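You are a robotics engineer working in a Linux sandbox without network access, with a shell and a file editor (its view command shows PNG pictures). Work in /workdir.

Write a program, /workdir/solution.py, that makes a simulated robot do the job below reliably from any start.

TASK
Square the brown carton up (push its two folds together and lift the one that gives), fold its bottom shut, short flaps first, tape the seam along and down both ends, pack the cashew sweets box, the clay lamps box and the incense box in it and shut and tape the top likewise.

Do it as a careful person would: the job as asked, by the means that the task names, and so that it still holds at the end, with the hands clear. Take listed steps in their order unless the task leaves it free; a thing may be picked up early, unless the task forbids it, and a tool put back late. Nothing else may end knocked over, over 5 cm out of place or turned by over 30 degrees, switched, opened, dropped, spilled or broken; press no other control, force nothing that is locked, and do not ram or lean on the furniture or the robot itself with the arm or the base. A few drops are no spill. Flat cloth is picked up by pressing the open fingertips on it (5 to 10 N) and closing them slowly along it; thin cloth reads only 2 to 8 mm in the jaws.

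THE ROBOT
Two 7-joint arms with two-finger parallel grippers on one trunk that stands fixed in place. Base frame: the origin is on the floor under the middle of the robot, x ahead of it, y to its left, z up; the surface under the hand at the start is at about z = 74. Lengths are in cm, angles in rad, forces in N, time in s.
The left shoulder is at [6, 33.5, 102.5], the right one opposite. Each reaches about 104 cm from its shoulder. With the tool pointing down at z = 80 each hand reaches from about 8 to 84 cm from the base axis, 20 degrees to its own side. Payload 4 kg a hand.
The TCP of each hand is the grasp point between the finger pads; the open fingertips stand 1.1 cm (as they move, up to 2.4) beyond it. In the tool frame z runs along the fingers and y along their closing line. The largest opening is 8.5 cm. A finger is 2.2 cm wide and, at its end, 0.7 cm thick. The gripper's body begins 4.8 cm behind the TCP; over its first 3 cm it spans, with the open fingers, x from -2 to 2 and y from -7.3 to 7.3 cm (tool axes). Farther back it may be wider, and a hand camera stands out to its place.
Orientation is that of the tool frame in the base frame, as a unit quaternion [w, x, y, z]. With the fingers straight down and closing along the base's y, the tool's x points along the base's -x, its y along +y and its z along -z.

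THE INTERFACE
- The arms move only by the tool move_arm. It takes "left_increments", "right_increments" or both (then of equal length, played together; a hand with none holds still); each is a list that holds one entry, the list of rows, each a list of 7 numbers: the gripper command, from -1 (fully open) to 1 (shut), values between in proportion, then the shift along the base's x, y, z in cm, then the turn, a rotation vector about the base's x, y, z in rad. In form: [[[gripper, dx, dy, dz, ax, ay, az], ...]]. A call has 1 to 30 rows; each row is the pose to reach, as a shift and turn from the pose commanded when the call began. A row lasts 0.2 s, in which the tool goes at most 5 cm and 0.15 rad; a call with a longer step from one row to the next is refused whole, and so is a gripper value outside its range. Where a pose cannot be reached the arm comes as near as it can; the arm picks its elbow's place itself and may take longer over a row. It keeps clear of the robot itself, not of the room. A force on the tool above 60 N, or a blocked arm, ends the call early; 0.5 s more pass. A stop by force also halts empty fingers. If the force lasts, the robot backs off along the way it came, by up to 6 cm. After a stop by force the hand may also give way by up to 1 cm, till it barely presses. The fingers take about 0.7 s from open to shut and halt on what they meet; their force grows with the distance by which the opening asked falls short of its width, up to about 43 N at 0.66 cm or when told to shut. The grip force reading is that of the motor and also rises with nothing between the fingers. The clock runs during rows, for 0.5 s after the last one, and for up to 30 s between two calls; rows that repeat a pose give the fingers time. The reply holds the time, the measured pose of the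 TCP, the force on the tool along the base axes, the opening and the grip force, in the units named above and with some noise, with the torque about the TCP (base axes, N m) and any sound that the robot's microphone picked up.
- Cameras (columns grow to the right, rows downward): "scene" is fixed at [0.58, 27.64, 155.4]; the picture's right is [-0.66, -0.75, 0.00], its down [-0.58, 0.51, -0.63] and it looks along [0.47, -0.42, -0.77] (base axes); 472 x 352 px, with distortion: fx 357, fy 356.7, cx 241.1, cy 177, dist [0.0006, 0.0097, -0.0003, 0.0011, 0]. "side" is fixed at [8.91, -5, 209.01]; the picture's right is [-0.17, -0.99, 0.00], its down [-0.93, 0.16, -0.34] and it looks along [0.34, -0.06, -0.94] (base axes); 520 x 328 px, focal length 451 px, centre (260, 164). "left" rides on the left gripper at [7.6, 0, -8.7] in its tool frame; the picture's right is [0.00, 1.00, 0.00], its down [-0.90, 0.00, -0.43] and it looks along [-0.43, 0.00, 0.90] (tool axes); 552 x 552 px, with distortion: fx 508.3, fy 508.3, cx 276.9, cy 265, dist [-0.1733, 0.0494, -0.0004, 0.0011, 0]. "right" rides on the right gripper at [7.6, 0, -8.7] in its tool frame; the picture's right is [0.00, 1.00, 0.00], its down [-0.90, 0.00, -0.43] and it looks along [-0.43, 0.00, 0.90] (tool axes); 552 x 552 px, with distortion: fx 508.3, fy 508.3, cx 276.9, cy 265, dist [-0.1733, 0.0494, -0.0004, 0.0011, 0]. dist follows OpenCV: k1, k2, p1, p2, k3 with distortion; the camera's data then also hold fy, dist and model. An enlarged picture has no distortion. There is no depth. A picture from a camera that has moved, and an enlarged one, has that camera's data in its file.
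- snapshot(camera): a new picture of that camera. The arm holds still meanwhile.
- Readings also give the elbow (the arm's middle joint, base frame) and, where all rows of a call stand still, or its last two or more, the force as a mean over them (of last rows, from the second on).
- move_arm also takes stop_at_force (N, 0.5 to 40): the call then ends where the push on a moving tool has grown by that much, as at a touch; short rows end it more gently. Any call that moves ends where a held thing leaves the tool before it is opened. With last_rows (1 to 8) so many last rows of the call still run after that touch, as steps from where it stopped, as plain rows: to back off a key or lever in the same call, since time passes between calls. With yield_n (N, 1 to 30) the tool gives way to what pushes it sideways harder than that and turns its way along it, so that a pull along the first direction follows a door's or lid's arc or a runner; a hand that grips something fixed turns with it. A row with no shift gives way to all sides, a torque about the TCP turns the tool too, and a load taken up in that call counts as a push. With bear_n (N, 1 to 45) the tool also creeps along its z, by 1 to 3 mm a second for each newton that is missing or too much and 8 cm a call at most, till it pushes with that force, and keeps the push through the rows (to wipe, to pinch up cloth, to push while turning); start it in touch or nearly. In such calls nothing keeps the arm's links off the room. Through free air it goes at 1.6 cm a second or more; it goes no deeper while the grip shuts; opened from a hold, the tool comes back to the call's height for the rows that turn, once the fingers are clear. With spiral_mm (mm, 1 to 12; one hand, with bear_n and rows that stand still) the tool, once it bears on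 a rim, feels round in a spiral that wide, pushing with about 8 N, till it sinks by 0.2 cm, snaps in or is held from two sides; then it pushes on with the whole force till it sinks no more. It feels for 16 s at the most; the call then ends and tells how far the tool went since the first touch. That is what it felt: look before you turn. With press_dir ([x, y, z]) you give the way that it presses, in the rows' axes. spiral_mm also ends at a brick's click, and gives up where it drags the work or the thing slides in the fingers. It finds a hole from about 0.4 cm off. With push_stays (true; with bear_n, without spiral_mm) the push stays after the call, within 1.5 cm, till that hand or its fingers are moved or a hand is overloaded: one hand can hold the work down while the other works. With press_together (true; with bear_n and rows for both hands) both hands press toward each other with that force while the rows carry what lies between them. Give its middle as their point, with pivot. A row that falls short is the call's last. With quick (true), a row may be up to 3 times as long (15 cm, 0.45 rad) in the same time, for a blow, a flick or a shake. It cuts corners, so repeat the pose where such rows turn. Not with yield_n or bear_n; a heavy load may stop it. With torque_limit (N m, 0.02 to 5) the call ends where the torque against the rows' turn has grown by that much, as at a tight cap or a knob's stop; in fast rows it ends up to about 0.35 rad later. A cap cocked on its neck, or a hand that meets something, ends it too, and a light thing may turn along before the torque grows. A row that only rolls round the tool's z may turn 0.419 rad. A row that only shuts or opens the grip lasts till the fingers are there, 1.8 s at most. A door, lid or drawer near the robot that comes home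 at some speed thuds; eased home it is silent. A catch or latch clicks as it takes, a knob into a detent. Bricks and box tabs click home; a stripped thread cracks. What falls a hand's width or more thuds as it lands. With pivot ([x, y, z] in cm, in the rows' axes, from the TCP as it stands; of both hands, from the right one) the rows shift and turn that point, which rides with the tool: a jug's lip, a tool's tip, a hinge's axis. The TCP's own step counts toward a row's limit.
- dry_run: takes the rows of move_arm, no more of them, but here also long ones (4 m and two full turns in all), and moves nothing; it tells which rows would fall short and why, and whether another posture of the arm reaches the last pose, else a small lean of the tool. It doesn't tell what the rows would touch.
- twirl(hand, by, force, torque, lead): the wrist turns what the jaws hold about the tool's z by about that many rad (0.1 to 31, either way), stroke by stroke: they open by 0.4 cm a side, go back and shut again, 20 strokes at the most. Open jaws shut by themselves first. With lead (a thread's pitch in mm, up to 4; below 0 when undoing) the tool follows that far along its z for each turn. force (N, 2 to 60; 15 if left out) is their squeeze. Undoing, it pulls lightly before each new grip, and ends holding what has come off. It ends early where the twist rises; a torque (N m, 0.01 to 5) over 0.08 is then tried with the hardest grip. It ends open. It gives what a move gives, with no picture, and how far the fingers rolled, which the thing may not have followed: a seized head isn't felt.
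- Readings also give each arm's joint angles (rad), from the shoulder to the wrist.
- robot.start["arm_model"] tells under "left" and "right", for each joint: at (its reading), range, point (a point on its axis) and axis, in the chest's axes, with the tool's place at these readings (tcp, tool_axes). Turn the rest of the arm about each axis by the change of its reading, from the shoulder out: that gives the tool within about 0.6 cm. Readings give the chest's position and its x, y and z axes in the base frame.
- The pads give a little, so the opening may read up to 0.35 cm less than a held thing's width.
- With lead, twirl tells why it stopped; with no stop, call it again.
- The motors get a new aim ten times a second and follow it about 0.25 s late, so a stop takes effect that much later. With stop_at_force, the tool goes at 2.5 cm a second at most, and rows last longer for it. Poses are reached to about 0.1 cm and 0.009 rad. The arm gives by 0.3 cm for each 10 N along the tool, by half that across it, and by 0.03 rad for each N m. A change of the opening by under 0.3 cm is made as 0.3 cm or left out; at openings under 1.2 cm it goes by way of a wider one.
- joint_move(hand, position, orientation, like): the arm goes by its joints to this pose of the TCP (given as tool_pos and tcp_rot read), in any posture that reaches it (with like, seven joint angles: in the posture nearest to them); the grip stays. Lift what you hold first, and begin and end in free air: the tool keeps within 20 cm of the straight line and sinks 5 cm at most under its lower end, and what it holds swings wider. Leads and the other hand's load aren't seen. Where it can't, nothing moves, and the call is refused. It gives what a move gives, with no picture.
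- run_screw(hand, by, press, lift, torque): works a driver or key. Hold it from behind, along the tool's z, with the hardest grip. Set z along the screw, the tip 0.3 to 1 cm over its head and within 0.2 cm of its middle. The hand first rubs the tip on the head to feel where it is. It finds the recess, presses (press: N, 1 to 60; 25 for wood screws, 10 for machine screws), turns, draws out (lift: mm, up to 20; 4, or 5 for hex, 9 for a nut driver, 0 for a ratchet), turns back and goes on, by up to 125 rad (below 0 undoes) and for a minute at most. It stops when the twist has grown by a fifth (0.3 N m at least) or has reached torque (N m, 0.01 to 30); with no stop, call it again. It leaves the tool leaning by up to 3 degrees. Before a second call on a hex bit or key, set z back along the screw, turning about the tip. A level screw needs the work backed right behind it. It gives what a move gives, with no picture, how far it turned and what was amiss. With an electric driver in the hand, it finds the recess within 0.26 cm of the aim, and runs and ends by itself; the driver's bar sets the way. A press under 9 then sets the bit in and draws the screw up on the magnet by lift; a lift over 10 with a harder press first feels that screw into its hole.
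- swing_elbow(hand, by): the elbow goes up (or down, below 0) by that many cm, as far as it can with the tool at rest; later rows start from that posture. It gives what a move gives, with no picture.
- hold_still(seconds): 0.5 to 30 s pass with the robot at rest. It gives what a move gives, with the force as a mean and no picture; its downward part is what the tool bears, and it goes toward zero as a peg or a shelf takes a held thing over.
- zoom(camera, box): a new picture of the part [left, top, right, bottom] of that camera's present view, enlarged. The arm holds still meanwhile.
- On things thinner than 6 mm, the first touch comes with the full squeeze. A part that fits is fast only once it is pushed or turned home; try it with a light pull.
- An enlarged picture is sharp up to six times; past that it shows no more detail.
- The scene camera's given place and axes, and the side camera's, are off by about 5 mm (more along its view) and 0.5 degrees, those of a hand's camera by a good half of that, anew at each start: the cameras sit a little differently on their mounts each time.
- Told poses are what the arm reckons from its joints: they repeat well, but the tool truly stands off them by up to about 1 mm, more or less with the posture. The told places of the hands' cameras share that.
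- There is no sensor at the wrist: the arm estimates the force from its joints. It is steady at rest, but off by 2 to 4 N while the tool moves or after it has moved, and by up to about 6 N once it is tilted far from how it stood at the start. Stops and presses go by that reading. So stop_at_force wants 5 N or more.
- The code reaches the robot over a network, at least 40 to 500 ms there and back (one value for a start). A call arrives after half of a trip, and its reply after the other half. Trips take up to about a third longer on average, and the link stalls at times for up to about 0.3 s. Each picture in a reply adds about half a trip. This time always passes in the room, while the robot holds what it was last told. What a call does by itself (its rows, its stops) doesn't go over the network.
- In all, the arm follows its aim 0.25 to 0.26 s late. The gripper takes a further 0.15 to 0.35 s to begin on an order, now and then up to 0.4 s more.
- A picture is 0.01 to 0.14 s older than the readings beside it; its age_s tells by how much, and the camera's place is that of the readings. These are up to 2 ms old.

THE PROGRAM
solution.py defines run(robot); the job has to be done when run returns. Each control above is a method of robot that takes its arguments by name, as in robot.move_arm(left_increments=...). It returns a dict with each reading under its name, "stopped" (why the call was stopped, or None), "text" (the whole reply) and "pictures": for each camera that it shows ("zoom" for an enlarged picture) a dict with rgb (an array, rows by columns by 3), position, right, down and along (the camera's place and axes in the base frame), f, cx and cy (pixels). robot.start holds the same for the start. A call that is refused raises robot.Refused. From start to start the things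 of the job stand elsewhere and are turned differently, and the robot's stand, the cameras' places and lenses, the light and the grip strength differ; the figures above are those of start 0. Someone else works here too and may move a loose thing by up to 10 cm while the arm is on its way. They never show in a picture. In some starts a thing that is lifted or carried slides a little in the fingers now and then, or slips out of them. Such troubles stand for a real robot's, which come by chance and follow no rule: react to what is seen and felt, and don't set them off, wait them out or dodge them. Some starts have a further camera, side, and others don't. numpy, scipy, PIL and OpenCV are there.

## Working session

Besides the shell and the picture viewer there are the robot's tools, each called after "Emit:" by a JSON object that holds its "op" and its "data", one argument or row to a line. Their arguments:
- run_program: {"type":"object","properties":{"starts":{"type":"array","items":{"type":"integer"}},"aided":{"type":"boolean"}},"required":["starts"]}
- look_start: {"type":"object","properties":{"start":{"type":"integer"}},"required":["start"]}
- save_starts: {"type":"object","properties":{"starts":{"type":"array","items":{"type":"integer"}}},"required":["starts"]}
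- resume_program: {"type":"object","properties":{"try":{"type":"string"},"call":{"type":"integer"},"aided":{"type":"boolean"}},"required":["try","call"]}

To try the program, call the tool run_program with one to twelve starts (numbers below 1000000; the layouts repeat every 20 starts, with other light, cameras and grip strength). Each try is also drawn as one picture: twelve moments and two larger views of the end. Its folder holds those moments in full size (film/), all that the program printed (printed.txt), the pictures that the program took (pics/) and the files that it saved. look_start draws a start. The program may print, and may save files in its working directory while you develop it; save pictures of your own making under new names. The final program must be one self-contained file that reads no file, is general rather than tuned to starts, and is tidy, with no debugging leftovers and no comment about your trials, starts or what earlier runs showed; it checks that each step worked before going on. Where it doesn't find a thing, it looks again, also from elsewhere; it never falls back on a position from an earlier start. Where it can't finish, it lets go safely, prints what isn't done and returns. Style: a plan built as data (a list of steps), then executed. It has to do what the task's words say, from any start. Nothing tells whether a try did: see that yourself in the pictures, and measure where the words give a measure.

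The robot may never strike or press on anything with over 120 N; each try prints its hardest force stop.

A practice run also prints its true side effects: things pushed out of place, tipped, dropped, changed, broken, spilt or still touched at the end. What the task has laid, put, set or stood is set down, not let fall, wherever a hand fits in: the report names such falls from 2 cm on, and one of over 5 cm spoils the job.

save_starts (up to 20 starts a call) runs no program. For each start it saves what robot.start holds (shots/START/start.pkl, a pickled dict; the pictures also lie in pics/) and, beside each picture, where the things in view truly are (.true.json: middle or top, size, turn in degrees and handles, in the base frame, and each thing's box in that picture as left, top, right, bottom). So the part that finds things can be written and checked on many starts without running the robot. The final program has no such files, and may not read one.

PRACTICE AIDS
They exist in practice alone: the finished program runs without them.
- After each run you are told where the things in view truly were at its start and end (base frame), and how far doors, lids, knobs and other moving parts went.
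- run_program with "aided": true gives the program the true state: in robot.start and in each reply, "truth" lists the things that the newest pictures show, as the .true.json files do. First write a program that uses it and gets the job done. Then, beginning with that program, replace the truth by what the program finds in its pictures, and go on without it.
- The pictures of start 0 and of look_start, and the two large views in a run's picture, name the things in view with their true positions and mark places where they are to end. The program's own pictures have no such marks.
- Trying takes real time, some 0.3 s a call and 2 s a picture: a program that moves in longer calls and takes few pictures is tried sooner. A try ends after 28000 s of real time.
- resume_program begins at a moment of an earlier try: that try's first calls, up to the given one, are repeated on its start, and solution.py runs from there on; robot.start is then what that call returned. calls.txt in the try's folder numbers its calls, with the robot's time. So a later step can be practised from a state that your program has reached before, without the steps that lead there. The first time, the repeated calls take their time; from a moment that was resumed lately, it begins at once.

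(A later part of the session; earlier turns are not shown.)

```bash
cd /workdir/dev; cat src/a_base.py src/c_arms.py
```

```text
"""Square a flat carton up, shut and tape its bottom, pack three boxes, shut and tape its top.

Lengths are in cm, angles in degrees and forces in N. A thing's own frame has its origin on the
table under its middle; the carton's has x across its seam and y along it, toward the left hand.
"""
import re
from collections import Counter
from dataclasses import astuple, dataclass, replace
from functools import partial
from itertools import product
from typing import Callable

import cv2
import numpy as np
from scipy.optimize import least_squares
from scipy.spatial.transform import Rotation

X, Y, Z = np.eye(3)
TABLE = 74.0
SIDES = {"left": 1, "right": -1}
OPEN, SHUT = 8.5, 0.0


class Trouble(Exception):
    """A step did not go as it should."""


# ---------------------------------------------------------------- geometry

def vec(*values):
    return np.array(values, float)


def unit(vector):
    return np.asarray(vector, float) / np.linalg.norm(vector)


def rot(axis, angle):
    return Rotation.from_rotvec(np.radians(angle) * axis).as_matrix()


def turn_between(start, end):
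    return Rotation.from_matrix(end @ start.T).as_rotvec()


def wrapped(angle, period=360):
    return (angle + period / 2) % period - period / 2


def sweep(start, end, step=5.0):
    """Evenly spaced values after start, up to and with end."""
    return np.linspace(start, end, max(1, int(np.ceil(abs(end - start) / step))) + 1)[1:]


DOWN = np.column_stack([X, -Y, -Z])


def outward(side, lean):
    """A hand leaning out to its own side, with its camera on the outside."""
    return rot(X, -side * lean) @ rot(Z, side * 90) @ DOWN


def finger_length(opening):
    return np.interp(opening, [0, 2, 4, 6, 7.5, OPEN], [2.4, 2.4, 2.22, 1.87, 1.46, 1.1])


@dataclass(frozen=True)
class Aim:
    """A pose of a hand's TCP, with the opening of its fingers."""
    at: np.ndarray
    axes: np.ndarray
    opening: float

    @property
    def tip(self):
        return self.at + finger_length(self.opening) * self.axes[:, 2]

    def shifted(self, by):
        return replace(self, at=self.at + by)

    def opened(self, opening):
        return replace(self, opening=opening)

    def slid(self, x, y, z, pitch, turn=0.0):
        return Aim(self.at + (x, y, z), rot(Z, turn) @ rot(Y, pitch) @ self.axes, self.opening)

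    def carried(self, points, hold):
        """Where points of a held thing are, given the hand's pose in the thing's frame."""
        return self.at + (points - hold.at) @ hold.axes @ self.axes.T


@dataclass(frozen=True)
class Place:
    """Where a thing stands on the table and how it is turned."""
    x: float
    y: float
    turn: float = 0.0

    @property
    def origin(self):
        return vec(self.x, self.y, TABLE)

    @property
    def axes(self):
        return rot(Z, self.turn)

    def world(self, points):
        return self.origin + np.asarray(points, float) @ self.axes.T

    def local(self, points):
        return (points - self.origin) @ self.axes

    def aim(self, tip, axes, opening=SHUT):
        """The aim that has the fingertips at a point of this frame."""
        return Aim(self.world(tip - finger_length(opening) * axes[:, 2]), self.axes @ axes, opening)

    def holding(self, hold):
        """The aim that has a thing at this place, given the hand's pose in the thing's frame."""
        return Aim(self.world(hold.at), self.axes @ hold.axes, hold.opening)

    def distance(self, other):
        return np.hypot(self.x - other.x, self.y - other.y)

    def way_to(self, other):
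        start, end = vec(self.x, self.y, self.turn), vec(other.x, other.y, other.turn)
        share = 5.0 / max(5.0, abs(other.turn - self.turn))
        return [Place(*(start + part * (end - start))) for part in sweep(0, 1, share)]


# ---------------------------------------------------------------- the things

CARD = 0.35
END, FLANK = 12.2, 8.68                # from the carton's middle to its short and its long walls
SHORT_HINGE, LONG_HINGE = 4.7, 5.05    # from the middle of the walls to the flaps' hinges
FLAP = 8.5
FOLD = 20.5                            # from the middle of the flat carton to its folds
END_WALL = 17.0

BOXES = {"cashew sweets box": (13.0, 5.6, 3.4),
         "clay lamps box": (13.5, 5.2, 3.8),
         "incense box": (15.0, 4.2, 2.4)}
FRAME_SHARE = 0.14                     # of a top's width, taken by its printed frame

# Hue, half its range and least saturation, once the table is made grey.
COLOURS = {"carton": (36.5, 9, 0.25),
           "tape gun": (4, 9, 0.3),
           "tape gun and roll": (17, 22, 0.35),
           "cashew sweets box": (339, 15, 0.13),
           "clay lamps box": (220, 22, 0.2),
           "incense box": (122, 38, 0.17)}

# The tape gun's frame: x from the handle to the roller, y toward the blade, z along the roll.
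GUN_ROLLER, ROLLER_RADIUS = vec(14.15, -5.05, 2.9), 1.2
GUN_GRIP = vec(-5.0, -1.7, 3.2)


def block(xs, ys, zs):
    return np.array(list(product(xs, ys, zs)), float)


def disc(x, y, z, radius):
    angles = np.radians(np.arange(0, 360, 12))
    return vec(x, y, z) + radius * np.column_stack([np.cos(angles), np.sin(angles), 0 * angles])


def box_block(size):
    length, width, height = size
    return block((-length / 2, length / 2), (-width / 2, width / 2), (0, height))


GUN_HUB = disc(3.6, 0.85, 5.45, 3.55)
GUN_ROLL = np.vstack([disc(3.6, 0.85, z, 5.4) for z in (0.5, 5.3)])
GUN_HANDLE = block((-15.2, -1.9), (-2.8, -0.6), (1.6, 4.8))
GUN_NOSE = np.vstack([disc(*GUN_ROLLER[:2], z, ROLLER_RADIUS) for z in (0.4, 5.4)])
GUN_BODY = np.vstack([GUN_ROLL, GUN_HANDLE, GUN_HUB, GUN_NOSE, disc(3.6, -1.0, 0, 3.2)])
GUN_FALLS = ((180, 0), (90, -7), (270, -21), (270, 48))    # the rolls and pitches at which a fallen gun rests
FLAT_CARTON = block((-13.5, 13.5), (0.15 - FOLD, FOLD - 0.15), (0.3, 1.0))


@dataclass(frozen=True)
class GunPlace(Place):
    """Where the tape gun rests, hub up or else rolled about its handle and pitched."""
    roll: float = 0.0
    pitch: float = 0.0

    @property
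    def origin(self):
        return vec(self.x, self.y, TABLE - (GUN_BODY @ self.axes[2]).min())

    @property
    def axes(self):
        return rot(Z, self.turn) @ rot(Y, self.pitch) @ rot(X, self.roll)


@dataclass(frozen=True)
class Posture:
    """How the squared carton rests; its flaps that count are those up, or those ahead when it lies."""
    tilt: float
    depth: float    # from the middle of the walls to the other end

    @property
    def waist(self):
        return FLANK + CARD / 2 if self.tilt else self.depth

    @property
    def top(self):
        return self.waist + LONG_HINGE + CARD / 2

    def shape(self, values):
        """Convex parts for x, y, turn, skew and the folds of the left, right, far and near flap."""
        skew, outer = np.radians(values[3]), CARD / 2
        flank, end = FLANK + outer, END + outer
        parts = [block((-flank, flank), (-end, end), (-self.depth, SHORT_HINGE + outer))]
        for out, fold in zip((Y, -Y, X, -X), values[4:]):
            half = (END if out[0] else FLANK) - 0.45
            flap = block((-half, half), (0, FLAP), (-outer, outer))
            parts.append(hinge(out) + flap @ [np.cross(Z, out), *flap_axes(out, fold)])
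        pose = np.array([[np.cos(skew), -np.sin(skew), 0], Y, Z]) @ rot(Y, self.tilt).T
        return [Place(*values[:3]).world(part @ pose + self.waist * Z) for part in parts]


TUBE = Posture(90, LONG_HINGE + FLAP)
BOTTOM_UP = Posture(0, LONG_HINGE + FLAP)
ON_ITS_SIDE = Posture(90, LONG_HINGE + CARD / 2)
UPRIGHT = Posture(0, LONG_HINGE + CARD / 2)


def hinge(out):
    """The middle of the hinge on the wall that faces out, from the middle of the walls."""
    return FLANK * out + LONG_HINGE * Z if out[0] else END * out + SHORT_HINGE * Z


def flap_axes(out, fold):
    """The direction from a flap's hinge to its edge, and the way its outer face looks."""
    sin, cos = np.sin(np.radians(fold)), np.cos(np.radians(fold))
    return cos * Z - sin * out, cos * out + sin * Z


def standing(parts):
    """The shape of a rigid thing, as a function of its x, y and turn."""
    return lambda values: [Place(*values).world(part) for part in parts]


# ---------------------------------------------------------------- moving

FAST, STEADY, SLOW, CREEP = 23.0, 11.0, 4.0, 1.6    # cm a second
ROW_TIME, ROW_TURN, MOST_ROWS = 0.2, 0.14, 30
SIDE_STIFFNESS, DOWN_STIFFNESS = 15.0, 22.0         # N for each cm that a hand is held back
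EASY_JOINTS = (0.0, 0.5, 0.0, 1.4, 0.0, 1.3, 0.0)
TOUCHED = "as much as was asked"


class Chain:
    """An arm's joints, to foresee where its elbow goes."""

    def __init__(self, model, chest):
        self.zero, self.axes = vec(*model["at"]), np.array(model["axis"])
        self.points = np.array([*model["point"], model["tcp"]]) + chest
        self.tool_axes = np.transpose(model["tool_axes"])

    def posture(self, joints):
        """The places of the joints and the TCP, the joints' axes and the tool's."""
        turn, points, axes = np.eye(3), [self.points[0]], []
        turns = Rotation.from_rotvec((joints - self.zero)[:, None] * self.axes).as_matrix()
        for own, axis, link in zip(turns, self.axes, np.diff(self.points, axis=0)):
            turn = turn @ own
            points.append(points[-1] + turn @ link)
            axes.append(turn @ axis)
        return np.array(points), np.array(axes), turn @ self.tool_axes

    def reaching(self, joints, aim):
        """The nearest joint angles that put the tool at a nearby aim."""
        for _ in range(2):
            points, axes, tool = self.posture(joints)
            slopes = np.hstack([np.cross(axes, points[7] - points[:7]) / 30, axes])
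            error = np.r_[(aim.at - points[7]) / 30, turn_between(tool, aim.axes)]
            joints = joints + slopes @ np.linalg.solve(slopes.T @ slopes + 1e-4 * np.eye(6), error)
        return joints

    def elbow_astray(self, joints):
        """By how many degrees the elbow has swung too far from straight up; on the right it has more room."""
        shoulder, elbow, wrist = self.posture(joints)[0][[1, 3, 5]]
        side = unit(np.cross(Z, wrist - shoulder))
        swing = np.degrees(np.arccos(np.clip(side @ unit(np.cross(elbow - shoulder, wrist - shoulder)), -1, 1)))
        return swing - np.interp(elbow[1], [-50, -35], [65, 26])


def is_wound(joints):
    return joints[5] < 0 or max(abs(joints[[0, 2, 4]])) > 2.0 or abs(joints[6]) > 3.0


class Arms:
    """Both arms, driven by absolute aims, with their elbows kept up and so off the room's walls."""

    def __init__(self, robot):
        self.robot, self.reading = robot, robot.start
        self.chains = {hand: Chain(robot.start["arm_model"][hand], robot.start["chest position"]) for hand in SIDES}
        self.aims = {hand: self.pose(hand).opened(OPEN) for hand in SIDES}
        self.holding = dict.fromkeys(SIDES)
        self.sounds = []

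    def joints(self, hand):
        return vec(*self.reading[hand + "_joint angles"])

    def pose(self, hand):
        axes = Rotation.from_quat(np.roll(self.reading[hand + "_tcp_rot"], -1)).as_matrix()
        return Aim(vec(*self.reading[hand + "_tool_pos"]), axes, self.reading[hand + "_width"])

    def force(self, hand):
        return vec(*self.reading[hand + "_contact_force"])

    def squeeze(self, leftward):
        """How hard the two hands press toward each other."""
        return (self.force("left") - self.force("right")) @ leftward / 2

    def wait(self, seconds):
        self._note(self.robot.hold_still(seconds=seconds))

    def raise_elbow(self, hand):
        self._note(self.robot.swing_elbow(hand=hand, by=30))

    def move(self, speed=FAST, **ways):
        """Take the named hands through their lists of aims, together."""
        count = max(map(len, ways.values()))
        stages = [{hand: way[min(k, len(way) - 1)] for hand, way in ways.items()} for k in range(count)]
        while stages:
            rows = self._rows(stages, speed)
            count = min(self._rows_with_elbow_up(hand, rows[:MOST_ROWS]) for hand in ways)
            stages = rows[self._play(rows[:count]):]

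    def travel(self, **aims):
        """Go near these aims through free air; an arm whose wrist would end flipped or wound up goes by its joints."""
        if all(np.linalg.norm(aim.at - self.aims[hand].at) < 2.5 and not is_wound(self.joints(hand))
               for hand, aim in aims.items()):
            return
        for hand, aim in aims.items():
            *_, joints = self._foreseen(hand, self._rows([{hand: aim}], FAST))
            if is_wound(joints):
                orientation = np.roll(Rotation.from_matrix(aim.axes).as_quat(), 1)
                self._note(self.robot.joint_move(hand=hand, position=aim.at.tolist(),
                                                 orientation=orientation.tolist(), like=list(EASY_JOINTS)))
                self.aims[hand] = self.pose(hand).opened(self.aims[hand].opening)
        self.move(**{hand: [aim] for hand, aim in aims.items()})

    def move_both(self, speed, way):
        """The same, with each hand's aims given as a function of its side."""
        self.move(speed, **{hand: way(side) for hand, side in SIDES.items()})

    def shift(self, speed, **shifts):
        self.move(speed, **{hand: [self.aims[hand].shifted(by)] for hand, by in shifts.items()})

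    def grip(self, hand, opening):
        self._play([{hand: self.aims[hand].opened(opening)}])

    def touch(self, force=7.0, **shifts):
        """Shift the named hands till one of them meets something; tells whether one did."""
        goals = {hand: self.aims[hand].shifted(by) for hand, by in shifts.items()}
        length = max(np.linalg.norm(by) for by in shifts.values())
        self._play(self._rows([goals], max(2.5, length / 5)), stop_at_force=force)
        if TOUCHED not in (self.reading["stopped"] or ""):
            return False
        self.aims.update({hand: self.pose(hand).opened(goal.opening) for hand, goal in goals.items()})
        return True

    def _rows(self, stages, speed):
        rows, last = [], self.aims
        for stage in stages:
            legs = {hand: (aim.at - last[hand].at, turn_between(last[hand].axes, aim.axes))
                    for hand, aim in stage.items()}
            count = max(max(np.linalg.norm(shift) / (speed * ROW_TIME), np.linalg.norm(turn) / ROW_TURN, 1)
                        for shift, turn in legs.values())
            for part in sweep(0, 1, 1.001 / count):
                rows.append({hand: Aim(last[hand].at + part * shift,
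                                       Rotation.from_rotvec(part * turn).as_matrix() @ last[hand].axes,
                                       stage[hand].opening) for hand, (shift, turn) in legs.items()})
            last = stage
        return rows

    def _rows_with_elbow_up(self, hand, rows):
        """Raise an elbow that has swung out; gives how many of the rows it then stays up for."""
        chain = self.chains[hand]
        if chain.elbow_astray(self.joints(hand)) > -8:
            self.raise_elbow(hand)
        limit = max(0, chain.elbow_astray(self.joints(hand)) + 8)
        for count, joints in enumerate(self._foreseen(hand, rows)):
            if count > 1 and chain.elbow_astray(joints) > limit:
                return count
        return len(rows)

    def _foreseen(self, hand, rows):
        joints = self.joints(hand)
        for row in rows:
            joints = self.chains[hand].reaching(joints, row[hand])
            yield joints

    def _play(self, rows, **options):
        """Run rows as one call; gives how many of them are done."""
        for hand in rows[0]:
            start = self.aims[hand]
            options[hand + "_increments"] = [[
                [float(value) for value in (np.clip(1 - 2 * aim.opening / OPEN, -1, 1), *(aim.at - start.at),
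                                            *turn_between(start.axes, aim.axes))]
                for aim in (row[hand] for row in rows)]]
        self._note(self.robot.move_arm(**options))
        self.aims.update(rows[-1])
        stop, text = self.reading["stopped"] or "", self.reading["text"]
        for hand, aim in self.aims.items():
            if "now the measured one" in text or f"{hand} hand out of reach" in text:
                self.aims[hand] = self.pose(hand).opened(aim.opening)
        lost = re.search(r"row (\d+) \((\w+) hand\): the held thing left", text)
        if lost and self.holding[lost[2]]:
            thing, self.holding[lost[2]] = self.holding[lost[2]], None
            raise Trouble(f"the {thing} slipped out of the fingers")
        if lost:
            return int(lost[1]) - 1
        if stop and TOUCHED not in stop:
            raise Trouble(stop)
        for hand, aim in rows[-1].items():
            if np.linalg.norm(self.aims[hand].at - aim.at) > 2.0 and not stop:
                raise Trouble(f"the {hand} hand cannot reach")
        return len(rows)

    def _note(self, reading):
        self.reading = reading
        for line in re.findall(r"heard: (.*)", reading["text"]):
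            self.sounds += re.findall(r"\w+", line)
```

```bash
cd /workdir/dev; cat src/d_job.py src/h_plan.py
```

```text
# ---------------------------------------------------------------- what is known of the work

PLACE_SPREAD = (5, 5, 20)
UNFOLDED, TENTED, CLOSED = (0, 0, 0, 0), (88, 88, 50, 50), (90, 90, 90, 90)
FLAP_SPREADS = {UNFOLDED: (15, 3, 3, 3, 3), TENTED: (2, 20, 20, 12, 12), CLOSED: (2, 1, 1, 1, 1)}
BOX_SPOTS = [Place(52, 16), Place(42, 8), Place(60, 6), Place(50, 28), Place(48, -8)]
GUN_SPOTS = [Place(48, -55), Place(58, -62), Place(40, -62), Place(52, -42)]
CARTON_SPOTS = [Place(48, -20), Place(54, -12), Place(42, -12), Place(50, -28)]


def overlook(place, side, apart=20):
    return looking(vec(56, place.y + side * apart, TABLE + 53), place.origin + 14 * Z)


def above(place, height):
    return looking(place.origin + height * Z, place.origin, place.axes[:, 0])


@dataclass(frozen=True)
class Box:
    place: Place
    size: tuple

    def footprint(self, margin=0.0):
        length, width, _ = self.size
        return self.place.world(box_block((length + 2 * margin, width + 2 * margin, 0)))[[0, 2, 6, 4]]

    def corners(self, margin=0.0):
        return self.footprint(margin)[:, :2]

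    def nears(self, other, margin):
        return cv2.intersectConvexConvex(np.float32(self.corners(margin)), np.float32(other.corners()))[0] > 0


class Job:
    """The robot, and what it has seen of the table and the things on it."""

    def __init__(self, robot):
        self.robot, self.arms, self.cameras = robot, Arms(robot), {}
        self.near_edge = self.left_edge = self.site = self.tape_site = None
        self.carton = self.posture = self.flaps = self.skew = self.folds = None
        self.gun = self.gun_home = self.tape_ends = None
        self.boxes, self.packed, self.holds, self.tape_passes = {}, {}, {}, Counter()

    def view(self, hand):
        picture = self.robot.snapshot(camera=hand)["pictures"][hand]
        if hand not in self.cameras:
            grey = table_colour(picture)
            self.cameras[hand] = grey, mount_error(View(picture, grey, np.zeros(3)), self.arms.pose(hand))
        return View(picture, *self.cameras[hand])

    def views_from(self, **aims):
        self.arms.travel(**aims)
        return [self.view(hand) for hand in aims]

    def carton_views(self):
        """Views of the carton by the free hands: where it was last, then from other spots."""
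        hands = [hand for hand in SIDES if not self.arms.holding[hand]]
        for spot in filter(None, [self.carton] + CARTON_SPOTS):
            yield self.views_from(**{hand: overlook(spot, SIDES[hand]) for hand in hands})

    def see_flat_carton(self):
        for views in self.carton_views():
            guesses = [(x, y, turn + 90) for x, y, turn in views[0].blobs("carton", 1, 300, 1)]
            values, match = best_fit(views, "carton", standing([FLAT_CARTON]), guesses, PLACE_SPREAD)
            if match > 0.7:
                ways_round = [Place(*values[:2], wrapped(values[2] + half)) for half in (0, 180)]
                self.carton = min(ways_round, key=lambda place: slit_brightness(views, place))
                return
        raise Trouble("the flat carton is not to be seen")

    def find_carton(self, views, states):
        """Look for the squared carton in these views, in one of these states of its posture and flaps."""
        fits = {}
        for posture, flaps in states:
            spots = [(self.carton.x, self.carton.y)]
            spots += [blob[:2] for blob in views[0].blobs("carton", 1.3 * posture.waist, 200, 1)]
            guesses = [(*spot, self.carton.turn, 0, *flaps) for spot in spots]
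            fits[posture, flaps] = best_fit(views, "carton", posture.shape, guesses, PLACE_SPREAD + FLAP_SPREADS[flaps])
        state = max(fits, key=lambda state: fits[state][1])
        values, match = fits[state]
        if match > 0.6:
            self.carton, self.skew, self.folds = Place(*values[:3]), values[3], values[4:]
            self.posture, self.flaps = state
        return match > 0.6

    def see_carton(self, *states):
        """Find the squared carton in its last state or one of these; gives the views that show it."""
        for views in self.carton_views():
            if self.find_carton(views, {*states, (self.posture, self.flaps)} - {(None, None)}):
                return views
        raise Trouble("the carton does not rest as it should")

    def find_box(self, name, views):
        """Look for a box on the table in these views, lying flat or on its long side."""
        length, width, height = BOXES[name]
        guesses = list(views[0].blobs(name, height / 2, 12, 1.5))
        guesses += [astuple(self.boxes[name].place)] if name in self.boxes else []
        fits = [(size, *best_fit(views, name, standing([box_block(size)]), guesses, PLACE_SPREAD))
                for size in ((length, width, height), (length, height, width))]
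        size, values, match = max(fits, key=lambda found: found[2] + 0.15 * (found[0][1] == width))
        if match > 0.55:
            self.boxes[name] = Box(Place(*values[:2], wrapped(values[2] + 20, 180) - 20), size)
        return match > 0.55

    def see_boxes(self, names):
        missing = set(names)
        for spot in BOX_SPOTS:
            views = self.views_from(left=above(spot, 62))
            missing = {name for name in missing if not self.find_box(name, views)}
            if not missing:
                return views[0]
        raise Trouble(f"not to be seen: {', '.join(sorted(missing))}")

    def find_gun(self, views):
        guesses = [(x, y, turn + half) for x, y, turn in views[0].blobs("tape gun", 5, 25, 4) for half in (0, 180)]
        fits = {(0, 0): best_fit(views, "tape gun", standing([GUN_HUB, GUN_HANDLE]), guesses, PLACE_SPREAD)}
        if fits[0, 0][1] < 0.8:
            fits.update({fall: fit_fallen_gun(views, *fall) for fall in GUN_FALLS})
        last = astuple(self.gun)[3:] if self.gun else None
        rest = max(fits, key=lambda rest: fits[rest][1] + 0.08 * (rest == last))
        values, match = fits[rest]
        if match > 0.6:
            self.gun = GunPlace(*values[:2], wrapped(values[2]), *rest)
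        return match > 0.6

    def gun_views(self):
        """Views of the table's right part, each followed by a closer one of what is red in it."""
        for spot in GUN_SPOTS:
            views = self.views_from(right=above(spot, 56))
            yield views
            for blob in list(views[0].blobs("tape gun", 3, 10, 4))[:1]:
                yield self.views_from(right=looking(Place(*blob).origin + vec(0, 15, 48), Place(*blob).origin))

    def see_gun(self):
        for views in self.gun_views():
            if self.find_gun(views):
                return views[0]
        raise Trouble("the tape gun is not to be seen")


def fit_fallen_gun(views, roll, pitch):
    """Fit those coloured parts of the gun that its side plate leaves bare; each of them has to show."""
    def shape(values):
        return [GunPlace(*values, roll, pitch).world(part) for part in parts]

    view, colour = views[0], "tape gun and roll"
    parts = [GUN_HANDLE, GUN_ROLL[GUN_ROLL[:, 1] > 2.3]] if roll == 180 else [GUN_HANDLE, GUN_ROLL, GUN_NOSE]
    handle = GunPlace(0, 0, 0, roll, pitch).world(GUN_HANDLE.mean(0))
    fits = [(None, 0.0)]
    for (x, y, turn), half in product(view.blobs("tape gun", handle[2] - TABLE, 15, 0), (0, 180)):
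        guess = (*Place(x, y, turn + half).world(-handle)[:2], turn + half)
        values, match = fit(views, colour, shape, guess, PLACE_SPREAD)
        if all(sample(view.masks[colour], view.pixels(part.mean(0))) for part in shape(values)):
            fits.append((values, match))
    return max(fits, key=lambda result: result[1])


def slit_brightness(views, place):
    """How bright the flat carton is where the slits between its upper flaps should be."""
    grid = block(np.r_[-12:-6:0.5, 6:12:0.5], FOLD - END_WALL + np.arange(-1, 1.1, 0.1), [1.0]).reshape(24, -1, 3)
    return sum(sample(view.rgb[..., 0], view.pixels(place.world(grid))).min(1).mean() for view in views)


def survey(job):
    """Find the things and the table's edges, and choose where to work."""
    arms, ways = job.arms, {}
    for (hand, side), first in zip(SIDES.items(), (above(BOX_SPOTS[0], 62), above(GUN_SPOTS[0], 56))):
        chain = arms.chains[hand]
        unwound = chain.posture(chain.zero * (1, 1, 1, 1, 1, 1, 0.5))[2]
        ways[hand] = [Aim(vec(45, side * 30, TABLE + 40), unwound, OPEN), first]
    arms.move(**ways)
    view = job.see_boxes(BOXES)
    leftmost = max(box.corners()[:, 1].max() for box in job.boxes.values())
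    job.left_edge = leftmost + first_edge(view, vec(view.eye[0] + 8, leftmost, TABLE), Y, 30)
    view = job.see_gun()
    job.near_edge = job.gun.x - first_edge(view, vec(job.gun.x, view.eye[1], TABLE), -X, 40)
    job.see_flat_carton()
    job.site = Place(np.clip(45, job.near_edge + 13, job.near_edge + 20), max(-10, job.gun.y + 43))
    job.tape_site = Place(np.clip(47, job.near_edge + 11, job.near_edge + 25), max(-18, job.gun.y + 28), -55)


# ---------------------------------------------------------------- the plan

@dataclass(frozen=True)
class Step:
    name: str
    act: Callable
    worked: Callable
    tries: int = 3
    back: int = 0    # how many steps to go back when the tries are used up


def shutting(end, posture):
    return [
        Step(f"fold the {end} flaps, short ones first", fold_flaps, flaps_are_folded),
        Step(f"turn the {end} seam to the tape gun", partial(swivel, to_tape=True), is_ready_to_tape),
        Step(f"take the tape gun for the {end}", take_gun, holds_gun),
        Step(f"tape the {end} seam", tape_seam, seam_is_taped, tries=1, back=1),
        Step(f"put the tape gun back after the {end}", return_gun, gun_is_back),
        Step(f"turn the taped {end} straight", partial(swivel, to_tape=False),
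             partial(rests, state=(posture, CLOSED))),
        Step(f"check the ends of the {end} tape", see_tape_ends, ends_are_taped, tries=1, back=5),
    ]


def tumbling(name, posture, way):
    return Step(name, partial(tumble, posture=posture, way=way), partial(rests, state=(posture, UNFOLDED)))


def packing(name, slot):
    return Step(f"pack the {name}", partial(pack, name=name, slot=slot), partial(is_packed, name=name), tries=5)


MOST_SETBACKS = 2
PLAN = [
    Step("find the things", survey, lambda job: job.tape_site is not None),
    Step("clear the work site", clear_site, site_is_clear, tries=6),
    Step("lay the flat carton straight", lay_straight, lies_straight, tries=4),
    Step("square the carton up", square_up, is_square, tries=1, back=1),
    tumbling("stand it bottom up", BOTTOM_UP, 1),
    *shutting("bottom", BOTTOM_UP),
    tumbling("lay it on its side", ON_ITS_SIDE, -1),
    tumbling("stand it upright", UPRIGHT, -1),
    packing("cashew sweets box", -4.2),
    Step("slide it aside", partial(slide_aside, name="cashew sweets box"), partial(is_aside, name="cashew sweets box")),
    packing("clay lamps box", 4.6),
    packing("incense box", -1.8),
    *shutting("top", UPRIGHT),
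]


def back_off(job):
    """Draw both hands up, clear of the work, and put a held box back where it lay."""
    arms = job.arms
    arms.move(STEADY, **{hand: [aim.shifted(max(0, TABLE + (44 if arms.holding[hand] == "tape gun" else 30)
                                                - aim.at[2]) * Z)] for hand, aim in arms.aims.items()})
    if arms.holding["left"]:
        put_box(job, job.boxes[arms.holding["left"]].place)


def attempt(job, step, action):
    """Run an action; gives its result and whether it went without trouble."""
    try:
        return action(job), True
    except (Trouble, job.robot.Refused) as trouble:
        print(f"{step.name}: {trouble}")
        return False, False


def carry_out(job, step):
    for _ in range(step.tries):
        if not attempt(job, step, step.act)[1]:
            attempt(job, step, back_off)
        if attempt(job, step, step.worked)[0]:
            return True
    return False


def give_up(job, steps):
    if job.arms.holding["right"]:
        attempt(job, steps[0], return_gun)
    attempt(job, steps[0], back_off)
    print("Not done: " + "; ".join(step.name for step in steps))


def run(robot):
    job, number, setbacks = Job(robot), 0, Counter()
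    while number < len(PLAN):
        step = PLAN[number]
        if carry_out(job, step):
            number += 1
        elif step.back and setbacks[number] < MOST_SETBACKS:
            setbacks[number] += 1
            number -= step.back
        else:
            give_up(job, PLAN[number:])
            return
    print("The carton is packed and taped.")
```

```bash
cd /workdir/dev; cat src/g_tape.py
```

```text
# ---------------------------------------------------------------- the tape

GUN_HOLD = Aim(GUN_GRIP, rot(Y, -45) @ DOWN, SHUT)    # the right hand in the gun's frame
HANDLE_WIDTH, HANDLE_HEIGHT = 2.2, 3.2
BEHIND_PLATE = GUN_GRIP - 1.2 * X   # where the fingers clear the side plate, whichever way up the gun is
RIGHTING = {0: (0, 0), 90: (-55, -3), 180: (78, -8), 270: (62, 0)}    # by roll: roll on so far, let go at this pitch
TAPE_DOWN = 4.7                     # how far down each end the roller goes
WALL_PRESS, TOP_PRESS = 1.3, 0.6    # how far the roller is aimed into the card
TAPE_CONTRAST = 0.22
UP_TILT, DOWN_TILT = 10, 52         # of the handle, going up the first end and down the second


def gun_look(place):
    return above(Place(*place.world(vec(3, -1, 0))[:2], np.clip(place.turn, -30, 20)), 38)


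def rolling(job, roller, tilt, place=None):
    """The aim that has the gun's roller at a point of the carton's frame, its handle tilted ahead."""
    hold, axes = job.holds["right"], rot(X, tilt) @ np.column_stack([-Z, Y, X])
    return (place or job.carton).holding(Aim(roller + axes @ (hold.at - GUN_ROLLER), axes @ hold.axes, SHUT))


def gun_ready(job):
    site = job.tape_site
    return rolling(job, 12 * Z, 15, Place(site.x + 2, site.y - 27, -90))


def see_held_gun(job):
    """Measure by its hub how the gun sits in the fingers; tells whether it is there."""
    pose, hold, views = job.arms.pose("right"), job.holds["right"], [job.view("right")]
    for spread in ((0.2, 0.3, 0.2, 6), (1.5, 0.3, 1.0, 12)):
        slide, match = best_fit(views, "tape gun", lambda slide: [pose.carried(GUN_HUB, hold.slid(*slide))],
                                [(0, 0, 0, pitch) for pitch in (0, -12, 12)], spread)
        if match > 0.7:
            job.holds["right"] = hold.slid(*slide * (1, 0, 1, 1))
            return True
    return False


def look_at_gun(job):
    for _ in range(4):
        expected = job.gun
        if not job.find_gun(job.views_from(right=gun_look(expected))):
            job.see_gun()
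        if job.gun.distance(expected) < 2:
            return job.gun
    raise Trouble("the tape gun is not where it was seen")


def gun_is_handy(job):
    wrist = job.gun.world(GUN_HOLD.at - HAND_LENGTH * GUN_HOLD.axes[:, 2])
    return not job.gun.roll and -30 < job.gun.turn < 22 and job.gun.y < job.tape_site.y - 26 \
        and wrist[0] > 10 and np.linalg.norm(wrist - LEFT_SHOULDER * (1, -1, 1)) > 24.3


def close_on_handle(job, grip):
    arms, up = job.arms, -grip.axes[:, 2] if job.gun.roll else Z
    arms.move(right=[grip.shifted(12 * up), grip.shifted(5.5 * up)])
    if arms.touch(8.0, right=-5.5 * up) and arms.aims["right"].at[2] > grip.at[2] + 0.5:
        raise Trouble("the fingers met something above the tape gun's handle")
    arms.grip("right", SHUT)
    if abs(arms.pose("right").opening - (HANDLE_HEIGHT if job.gun.roll % 180 else HANDLE_WIDTH)) > 0.5:
        arms.grip("right", grip.opening)
        raise Trouble("the tape gun's handle is not between the fingers")
    arms.holding["right"] = "tape gun"


def set_gun_right(job):
    """Take a fallen or strayed gun to a free spot, and turn and tip it one move toward lying handy."""
    arms, gun = job.arms, job.gun
    roll, pitch = RIGHTING[gun.roll]
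    turn = wrapped((-15 if roll > 0 else 5) - gun.turn)
    if abs(turn) > 100:
        turn, roll, pitch = turn / 2, 0, gun.pitch
    heading = wrapped(gun.turn + turn / 2 + 20, 180) - 20 - turn / 2
    lean = rot(rot(Z, gun.turn) @ Y, min(gun.pitch, 35) - 10)
    grip = Aim(gun.world(BEHIND_PLATE), lean @ rot(Z, heading) @ DOWN, 5.5)
    grip = grip.shifted(max(0, TABLE + 3 - grip.at[2]) * Z)
    close_on_handle(job, grip)
    hold = job.holds["right"] = Aim(gun.local(grip.at), gun.axes.T @ grip.axes, SHUT)
    spot = replace(gun, x=job.tape_site.x + 4, y=job.tape_site.y - 42)
    goal = GunPlace(spot.x, spot.y, gun.turn + turn, gun.roll + roll, pitch).holding(hold)
    arms.move(STEADY, right=[place.holding(hold).shifted(2.5 * Z) for place in
                             (gun, spot, replace(spot, turn=gun.turn + turn, roll=gun.roll + roll / 3))]
              + [goal.shifted(2 * Z)])
    set_down(job, "right", 2.6, 4.6)
    job.gun, away = spot, arms.aims["right"].shifted(-6 * goal.axes[:, 2])
    arms.move(STEADY, right=[away, away.shifted(10 * Z)])


def grasp_gun(job):
    arms = job.arms
    for _ in range(6):
        look_at_gun(job)
        if gun_is_handy(job):
            break
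        set_gun_right(job)
    else:
        raise Trouble("the tape gun does not come to lie hub up")
    grip, job.holds["right"] = job.gun.holding(GUN_HOLD).opened(5.5), GUN_HOLD
    job.gun_home = job.gun_home or job.gun
    close_on_handle(job, grip)
    if not holds_gun(job):
        set_down(job, "right", 0.1, grip.opening)
        raise Trouble("the tape gun does not sit well in the fingers")
    arms.shift(SLOW, right=2 * Z)
    arms.move(right=[aim.opened(SHUT) for aim in (grip.shifted(12 * Z), gun_look(job.gun))])


def sits_well(job):
    hold = job.holds["right"]
    return abs(lean_of(hold) - lean_of(GUN_HOLD)) < 9 and np.linalg.norm(hold.at - GUN_HOLD.at) < 1.5


def take_gun(job):
    if job.arms.holding["right"] and not holds_gun(job):
        return_gun(job)
    if not job.arms.holding["right"]:
        grasp_gun(job)
    job.arms.travel(right=gun_ready(job))


def holds_gun(job):
    return bool(job.arms.holding["right"]) and see_held_gun(job) and sits_well(job)


def return_gun(job):
    arms = job.arms
    if not arms.holding["right"]:
        grasp_gun(job)
    arms.travel(right=gun_look(job.gun_home).opened(SHUT))
    arms.raise_elbow("right")
    see_held_gun(job)
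    home = job.gun_home.holding(job.holds["right"])
    arms.move(right=[home.shifted(12 * Z), home.shifted(3 * Z)])
    set_down(job, "right", 3.6, 5.5)
    job.gun = job.gun_home
    arms.move(right=[home.opened(5.5).shifted(12 * Z), gun_look(job.gun)])


def gun_is_back(job):
    if job.arms.holding["right"]:
        return False
    if not job.find_gun(job.views_from(right=gun_look(job.gun_home))):
        job.see_gun()
    if job.gun.distance(job.gun_home) < 3 and abs(wrapped(job.gun.turn - job.gun_home.turn)) < 15:
        job.gun_home = None
    return job.gun_home is None


def tape_seam(job):
    """With the left hand holding the flaps shut, roll tape up one end, along the seam and down the other."""
    arms = job.arms
    job.see_carton()
    harder = 1.25 ** job.tape_passes[job.posture]
    wall_press, top_press = harder * WALL_PRESS, harder * TOP_PRESS
    job.tape_passes[job.posture] += 1
    carton, top = job.carton, job.posture.top
    wall, over, low = END + CARD / 2 + ROLLER_RADIUS, top + ROLLER_RADIUS, top - TAPE_DOWN

    def roll(speed, tilt, *points):
        """Take the roller through points (y, z); gives where it then is."""
        tilts = np.broadcast_to(tilt, len(points))
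        arms.move(speed, right=[rolling(job, vec(0, *point), tilt) for point, tilt in zip(points, tilts)])
        return carton.local(arms.pose("right").carried(GUN_ROLLER, job.holds["right"]))[1:]

    def astride(height, turn):
        return carton.aim(vec(0, -5, top + height), rot(Z, turn) @ rot(Y, -30) @ DOWN, OPEN)

    near_flap = carton.aim(vec(-6.3, 0, top + 0.3), rot(Z, -28) @ rot(Y, -46) @ DOWN, 6.5)
    arms.move(left=[astride(12, 65), astride(6.5, 65)])
    press_down(job, astride(0.1, 40), 26)

    arms.move(right=[rolling(job, vec(14, 2, top + 4), 30), rolling(job, vec(0, wall + 2.5, top + 3), 25),
                     rolling(job, vec(0, wall + 2.5, low), UP_TILT)])
    if not holds_gun(job):
        raise Trouble("the tape gun has turned in the fingers")
    first, _ = roll(SLOW, UP_TILT, (wall - 0.8, low))
    _, level = roll(CREEP, UP_TILT, (first - wall_press, low), (first - wall_press, over - top_press - 0.2),
                    (first - 3, over - top_press)) - (0, top_press)
    roll(CREEP, UP_TILT, (first - 3, level), (3.5, level))

    arms.shift(SLOW, left=2.5 * Z)
    arms.move(left=[carton.aim(vec(-5, -9, top + 4), rot(Y, -12) @ DOWN, 6.5),
                    near_flap.shifted(carton.axes @ vec(-2, -5, 4)), near_flap.shifted(2 * Z)])
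    press_down(job, near_flap, 26)

    second = first - 2 * wall
    along = sweep(3.5, second + 1.2, 0.35)
    roll(2 * CREEP, np.interp(-along, [-3.5, 10], [UP_TILT, DOWN_TILT]), *[(y, level) for y in along])
    second, _ = roll(CREEP, DOWN_TILT, (second - 0.6, level), (second - 0.6, top - 1.4), (second + 1.0, top - 1.4))
    roll(CREEP, DOWN_TILT, (second + wall_press, top - 1.1), (second + wall_press, low))
    snaps = arms.sounds.count("snap")
    for tilt in sweep(DOWN_TILT - 4, 24, 4):
        if arms.sounds.count("snap") == snaps:
            roll(SLOW, tilt, (second + 0.5, low + 0.4))
    roll(STEADY, 40, (second - 4, low + 1), (second - 4, top))
    arms.shift(SLOW, left=2.5 * Z)
    arms.move(left=[near_flap.shifted(12 * Z)], right=[gun_ready(job)])


def tape_contrast(job, view, ys, zs):
    """How much the card's colour in the seam's plane differs from that to both sides, at each y and z."""
    def colour(xs):
        points = job.carton.world(block(xs, ys, zs)).reshape(len(xs), -1, 3)
        return np.log(np.median(sample(view.rgb, view.pixels(points)), axis=0) + 0.02)

    across = np.linspace(-1.2, 1.2, 13)
    return abs(colour(across) - (colour(across - 4.6) + colour(across + 4.6)) / 2).sum(1)


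def seam_is_taped(job):
    job.flaps = TENTED
    contrast = tape_contrast(job, job.see_carton()[0], np.arange(-11, 12, 2), [job.posture.top])
    if min(job.folds[2:]) > 65 and contrast.min() > TAPE_CONTRAST:
        job.flaps = CLOSED
    return job.flaps == CLOSED


def see_tape_ends(job):
    carton, top = job.carton, job.posture.top
    views = job.views_from(**{hand: looking(carton.world(vec(3, side * (END + 21), top + 22)),
                                            carton.world(vec(0, side * END, top))) for hand, side in SIDES.items()})
    job.tape_ends = [tape_contrast(job, view, [side * (END + CARD / 2)], top - vec(1.0, 2.6, 4.2))
                     for view, side in zip(views, SIDES.values())]


def ends_are_taped(job):
    return np.min(job.tape_ends) > TAPE_CONTRAST
```

```bash
cd /workdir/dev; cat src/b_vision.py; cat lz.sh lq.sh lg.sh; cat ed.py
```

```text
# ---------------------------------------------------------------- seeing

CAMERA_AT = vec(7.6, 0, -8.7)
CAMERA_AXES = np.column_stack([Y, unit([-0.9, 0, -0.43]), unit([-0.43, 0, 0.9])])
PAD_OUTLINE = [(1.35, -2.5), (1.35, 0.65), (1.05, 0.95), (-0.7, 0.95), (-1.0, 0.65), (-1.0, -2.5)]


def looking(eye, target, up=X):
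    """The aim that has a hand's camera at eye, looking at target."""
    along = unit(target - eye)
    right = unit(np.cross(along, up))
    axes = np.column_stack([right, np.cross(along, right), along]) @ CAMERA_AXES.T
    return Aim(eye - axes @ CAMERA_AT, axes, OPEN)


def table_colour(picture):
    """The colour of the grey table, the least warm of the large areas in a picture from above."""
    rgb = cv2.blur(picture["rgb"].astype(np.float32), (7, 7))[::4, ::4].reshape(-1, 3) + 1
    rgb = rgb[rgb.sum(1) > 0.6 * np.median(rgb.sum(1))]
    warmth = np.log(rgb[:, 0] / rgb[:, 2])
    return np.median(rgb[abs(warmth - np.percentile(warmth, 20)) < 0.06], axis=0)


def closed(mask, size):
    return cv2.morphologyEx(mask, cv2.MORPH_CLOSE, np.ones((size, size)))


def opened(mask, size):
    return cv2.morphologyEx(mask, cv2.MORPH_OPEN, np.ones((size, size)))


def hull(points, like):
    return cv2.fillConvexPoly(np.zeros_like(like), cv2.convexHull(points), 1)


def with_print(mask, lit, off_table):
    """A box's colour, with its lettering and the light frame that is printed round its faces."""
    whole = mask.copy()
    for contour in cv2.findContours(closed(opened(mask & lit, 3), 15), cv2.RETR_EXTERNAL, cv2.CHAIN_APPROX_SIMPLE)[0]:
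        body = hull(contour, mask)
        frame = round(FRAME_SHARE * cv2.distanceTransform(np.pad(body, 1), cv2.DIST_L2, 3).max())
        within = opened(mask & body, frame | 1)
        if within.any():
            brush = cv2.getStructuringElement(cv2.MORPH_ELLIPSE, (2 * frame + 1,) * 2)
            whole |= body | cv2.dilate(hull(cv2.findNonZero(within), mask), brush) & off_table
    return closed(whole, 13)


class View:
    """A hand camera's picture, freed of distortion, colour cast and the error of its mount."""

    def __init__(self, picture, grey, mount):
        self.axes = np.column_stack([picture["right"], picture["down"], picture["along"]])
        self.eye = picture["position"] + self.axes @ mount
        self.focal, self.centre = 0.95 * picture["f"], vec(picture["cx"], picture["cy"]) - 0.5
        lens, plain = (np.array([[fx, 0, self.centre[0]], [0, fy, self.centre[1]], [0, 0, 1]])
                       for fx, fy in ((picture["f"], picture.get("fy", picture["f"])), (self.focal,) * 2))
        rgb = cv2.undistort(picture["rgb"], lens, np.array(picture.get("dist", [0.0] * 5)), None, plain)
        self.rgb = cv2.GaussianBlur(rgb.astype(np.float32), (0, 0), 1.0) / grey
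        hue, saturation, value = cv2.split(cv2.cvtColor(self.rgb, cv2.COLOR_RGB2HSV))
        tinted = saturation * value > 0.05
        off_table = closed(cv2.medianBlur(np.uint8(saturation * (value + 0.15) > 0.1), 5), 11)
        self.masks = {"fingers": cv2.medianBlur(np.uint8((value < 0.5) & (saturation * value < 0.1)), 5)}
        for name, (middle, half, least) in COLOURS.items():
            mask = (abs(wrapped(hue - middle)) < half) & (saturation > least) & tinted
            mask = closed(cv2.medianBlur(mask.astype(np.uint8), 3), 5)
            self.masks[name] = with_print(mask, 1 - self.masks["fingers"], off_table) if name in BOXES else mask

    def pixels(self, points):
        seen = (points - self.eye) @ self.axes
        return self.centre + self.focal * seen[..., :2] / np.maximum(seen[..., 2:], 1.0)

    def on_level(self, pixels, height):
        rays = np.column_stack([(pixels - self.centre) / self.focal, np.ones(len(pixels))]) @ self.axes.T
        return self.eye + rays * (TABLE + height - self.eye[2]) / np.minimum(rays[:, 2:], -0.05)

    def blobs(self, name, height, least_area, gap):
        """Middle and long axis of the largest patches of a colour, joined over gaps of so many cm."""
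        scale = self.focal / (self.eye[2] - TABLE - height)
        mask = opened(self.masks[name], 3)
        _, labels = cv2.connectedComponents(cv2.dilate(mask, np.ones((1 + int(gap * scale),) * 2)))
        labels *= mask
        areas = np.bincount(labels.ravel())[1:] / scale ** 2
        for label in np.argsort(-areas)[:3]:
            if areas[label] > least_area:
                points = self.on_level(np.argwhere(labels == label + 1)[:, ::-1], height)
                ground = ((points - self.eye) @ self.axes[:, 2]) ** 3
                axis = np.linalg.eigh(np.cov(points[:, :2].T, aweights=ground))[1][:, 1]
                yield (*np.average(points[:, :2], 0, ground), np.degrees(np.arctan2(axis[1], axis[0])))

    def features(self):
        """The pixels at which the picture has a distinct pattern, and a description of each."""
        shade = np.uint8(np.clip(128 + 70 * np.log(self.rgb.mean(2) + 0.05), 0, 255))
        spots, looks = cv2.SIFT_create(contrastThreshold=0.02).detectAndCompute(shade, None)
        return np.reshape([spot.pt for spot in spots], (-1, 2)), looks if spots else np.zeros((0, 128), np.float32)

    def outline(self, parts):
        """Points on the outline of convex parts, as weights of their corners, with outward normals."""
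        corners = self.pixels(np.vstack(parts))
        covered = np.zeros(self.rgb.shape[:2], np.uint8)
        pick, first, weights, normals = np.eye(len(corners)), 0, [], []
        for part in parts:
            own = corners[first:first + len(part)].astype(np.float32)
            ring = first + cv2.convexHull(own, returnPoints=False)[:, 0]
            first += len(part)
            cv2.fillConvexPoly(covered, corners[ring].round().astype(np.int32), 1)
            for start, end in zip(ring, np.roll(ring, -1)):
                edge = corners[end] - corners[start]
                count = min(round(np.linalg.norm(edge) / 7), 80)
                for share in (np.arange(count) + 0.5) / max(count, 1):
                    weights.append((1 - share) * pick[start] + share * pick[end])
                    normals.append(edge[::-1] * (1, -1) / np.hypot(*edge))
        weights, normals = np.reshape(weights, (-1, len(corners))), np.reshape(normals, (-1, 2))
        points = weights @ corners
        inside = ((points > 10) & (points < np.array(covered.shape[::-1]) - 10)).all(1)
        keep = inside & (sample(covered, points + 2.5 * normals) < 0.5)
        return weights[keep], normals[keep]

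    def edges(self, name, points, normals, reach):
        """How far out from each point a colour ends, whether it does, and whether a finger hides it."""
        depth = 4 + reach // 3
        steps = np.arange(-reach - depth, reach + depth) + 0.5
        lines = points[:, None] + steps[:, None] * normals[:, None]
        sums = np.pad(np.cumsum(sample(self.masks[name], lines), axis=1), ((0, 0), (1, 0)))
        means = (sums[:, depth:] - sums[:, :-depth]) / depth
        offsets = np.arange(-reach, reach + 1)
        strength = means[:, :-depth] - 1.5 * means[:, depth:] - 0.1 * abs(offsets) / reach
        found = strength.max(1) > 0.3
        hidden = ~found & (sample(self.masks["fingers"], points - 3 * normals) > 0.5) & (name != "fingers")
        return offsets[strength.argmax(1)], found, hidden


def sample(image, pixels):
    """The image's values at pixels, zero outside it."""
    columns, rows = np.moveaxis(np.round(pixels).astype(int), -1, 0)
    padded = np.pad(image, ((1, 1), (1, 1)) + ((0, 0),) * (image.ndim - 2))
    return padded[np.clip(rows + 1, 0, image.shape[0] + 1), np.clip(columns + 1, 0, image.shape[1] + 1)]


def fit(views, name, shape, guess, spread):
    """Adjust a shape's values till its outline lies on a colour's; also gives the share that does."""
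    guess, spread = np.array(guess, float), np.array(spread, float)
    values = guess.copy()
    for reach in (30, 20, 12, 8, 5, 5):
        parts = shape(values)
        nudged = [np.vstack(shape(values + nudge)) for nudge in np.diag(spread / 100)]
        slopes, gaps, visible = [], [], 0
        for view in views:
            weights, normals = view.outline(parts)
            points = weights @ view.pixels(np.vstack(parts))
            gap, found, hidden = view.edges(name, points, normals, reach)
            moved = [((weights @ view.pixels(corners) - points) * normals).sum(1) for corners in nudged]
            slopes.append(100 * np.column_stack(moved)[found])
            gaps.append(gap[found])
            visible += (~hidden).sum()
        slopes, gaps = np.vstack(slopes), np.concatenate(gaps)
        if len(gaps) < 10:
            return values, 0.0
        change = np.zeros(len(values))
        for slack in np.geomspace(reach, 1 + reach / 8, 5):
            trust = 0.1 / (1 + ((gaps - slopes @ change) / slack) ** 2)
            change = np.linalg.solve(slopes.T * trust @ slopes + np.eye(len(values)),
                                     slopes.T * trust @ gaps + (guess - values) / spread)
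        values = values + change * spread
    return values, (abs(gaps - slopes @ change) < 3.5).sum() / visible


def best_fit(views, name, shape, guesses, spread):
    fits = [fit(views, name, shape, guess, spread) for guess in guesses]
    return max(fits, key=lambda result: result[1], default=(None, 0.0))


def mount_error(view, hand):
    """How far the camera sits from its told place, in its own axes, judged by the open finger pads."""
    pads = [np.array([(x, side * OPEN / 2, z) for x, z in PAD_OUTLINE]) @ hand.axes.T + hand.at for side in (1, -1)]
    guesses = [(0, 0, depth) for depth in (0, -0.8, 0.8)]
    shift, match = best_fit([view], "fingers", lambda by: [pad - view.axes @ by for pad in pads], guesses, [0.5] * 3)
    return shift if match > 0.4 else np.zeros(3)


def first_edge(view, start, outward, length):
    """How far from start the first long straight edge crosses the table's plane, or the view ends."""
    steps, across = np.arange(0, length, 0.25), np.arange(-16, 16, 0.25)
    grid = start + steps[:, None, None] * outward + across[:, None] * np.cross(Z, outward)
    shade = np.log(cv2.blur(sample(view.rgb, view.pixels(grid)), (9, 3)) + 0.05)
    change = shade[4:] - shade[:-4]
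    strength = np.percentile(abs(change[..., 1]) + 2 * abs(change[..., 0] - change[..., 2]), 20, axis=1)
    strong = np.flatnonzero(strength > 0.05)
    return steps[strong[0] + 4] if len(strong) else length


#!/bin/bash
/workdir/dev/lq.sh $1 $2 ${3:-99} 400 | sed 's/ | C([^ ]*//; s/np.float64(\([-0-9]*\.[0-9]\)[0-9]*)/\1/g; s/F([^)]*)//g' | cut -c1-${4:-150}
#!/bin/bash
# short log: no flap angles, no joint lists
/workdir/dev/lg.sh $1 $2 ${3:-99} 400 | sed 's/[a-z][bt]f=[-0-9.]* //g; s/lw=[0-9.]* //; s/?\([lr]\)q([^)]*)e([^)]*)/?\1/g; s/heard: //' | cut -c1-${4:-170}
#!/bin/bash
# lg.sh RUN FROMSTEP [TOSTEP] [width]
f=$(ls -d /workdir/runs/$1* | head -1)/log.txt
awk -v a="$2" -v b="${3:-99}" '/^== /{s=$2} s>=a && s<=b' $f | grep -v " pic \|^      fit" | sed 's/stopped in row/row/; s/ hand)/)/' | cut -c1-${4:-200}
D='/workdir/dev/src/'
import glob
def P(p): return glob.glob(D+p+'_*.py')[0] if len(p)==1 else p
def sub(p,a,b):
    p=P(p); s=open(p).read(); assert s.count(a)==1,(p,a,s.count(a)); open(p,'w').write(s.replace(a,b))
def between(p,a,b,new):
    p=P(p); s=open(p).read(); i=s.index(a); j=s.index(b,i) if b else len(s); open(p,'w').write(s[:i]+new+s[j:])
```

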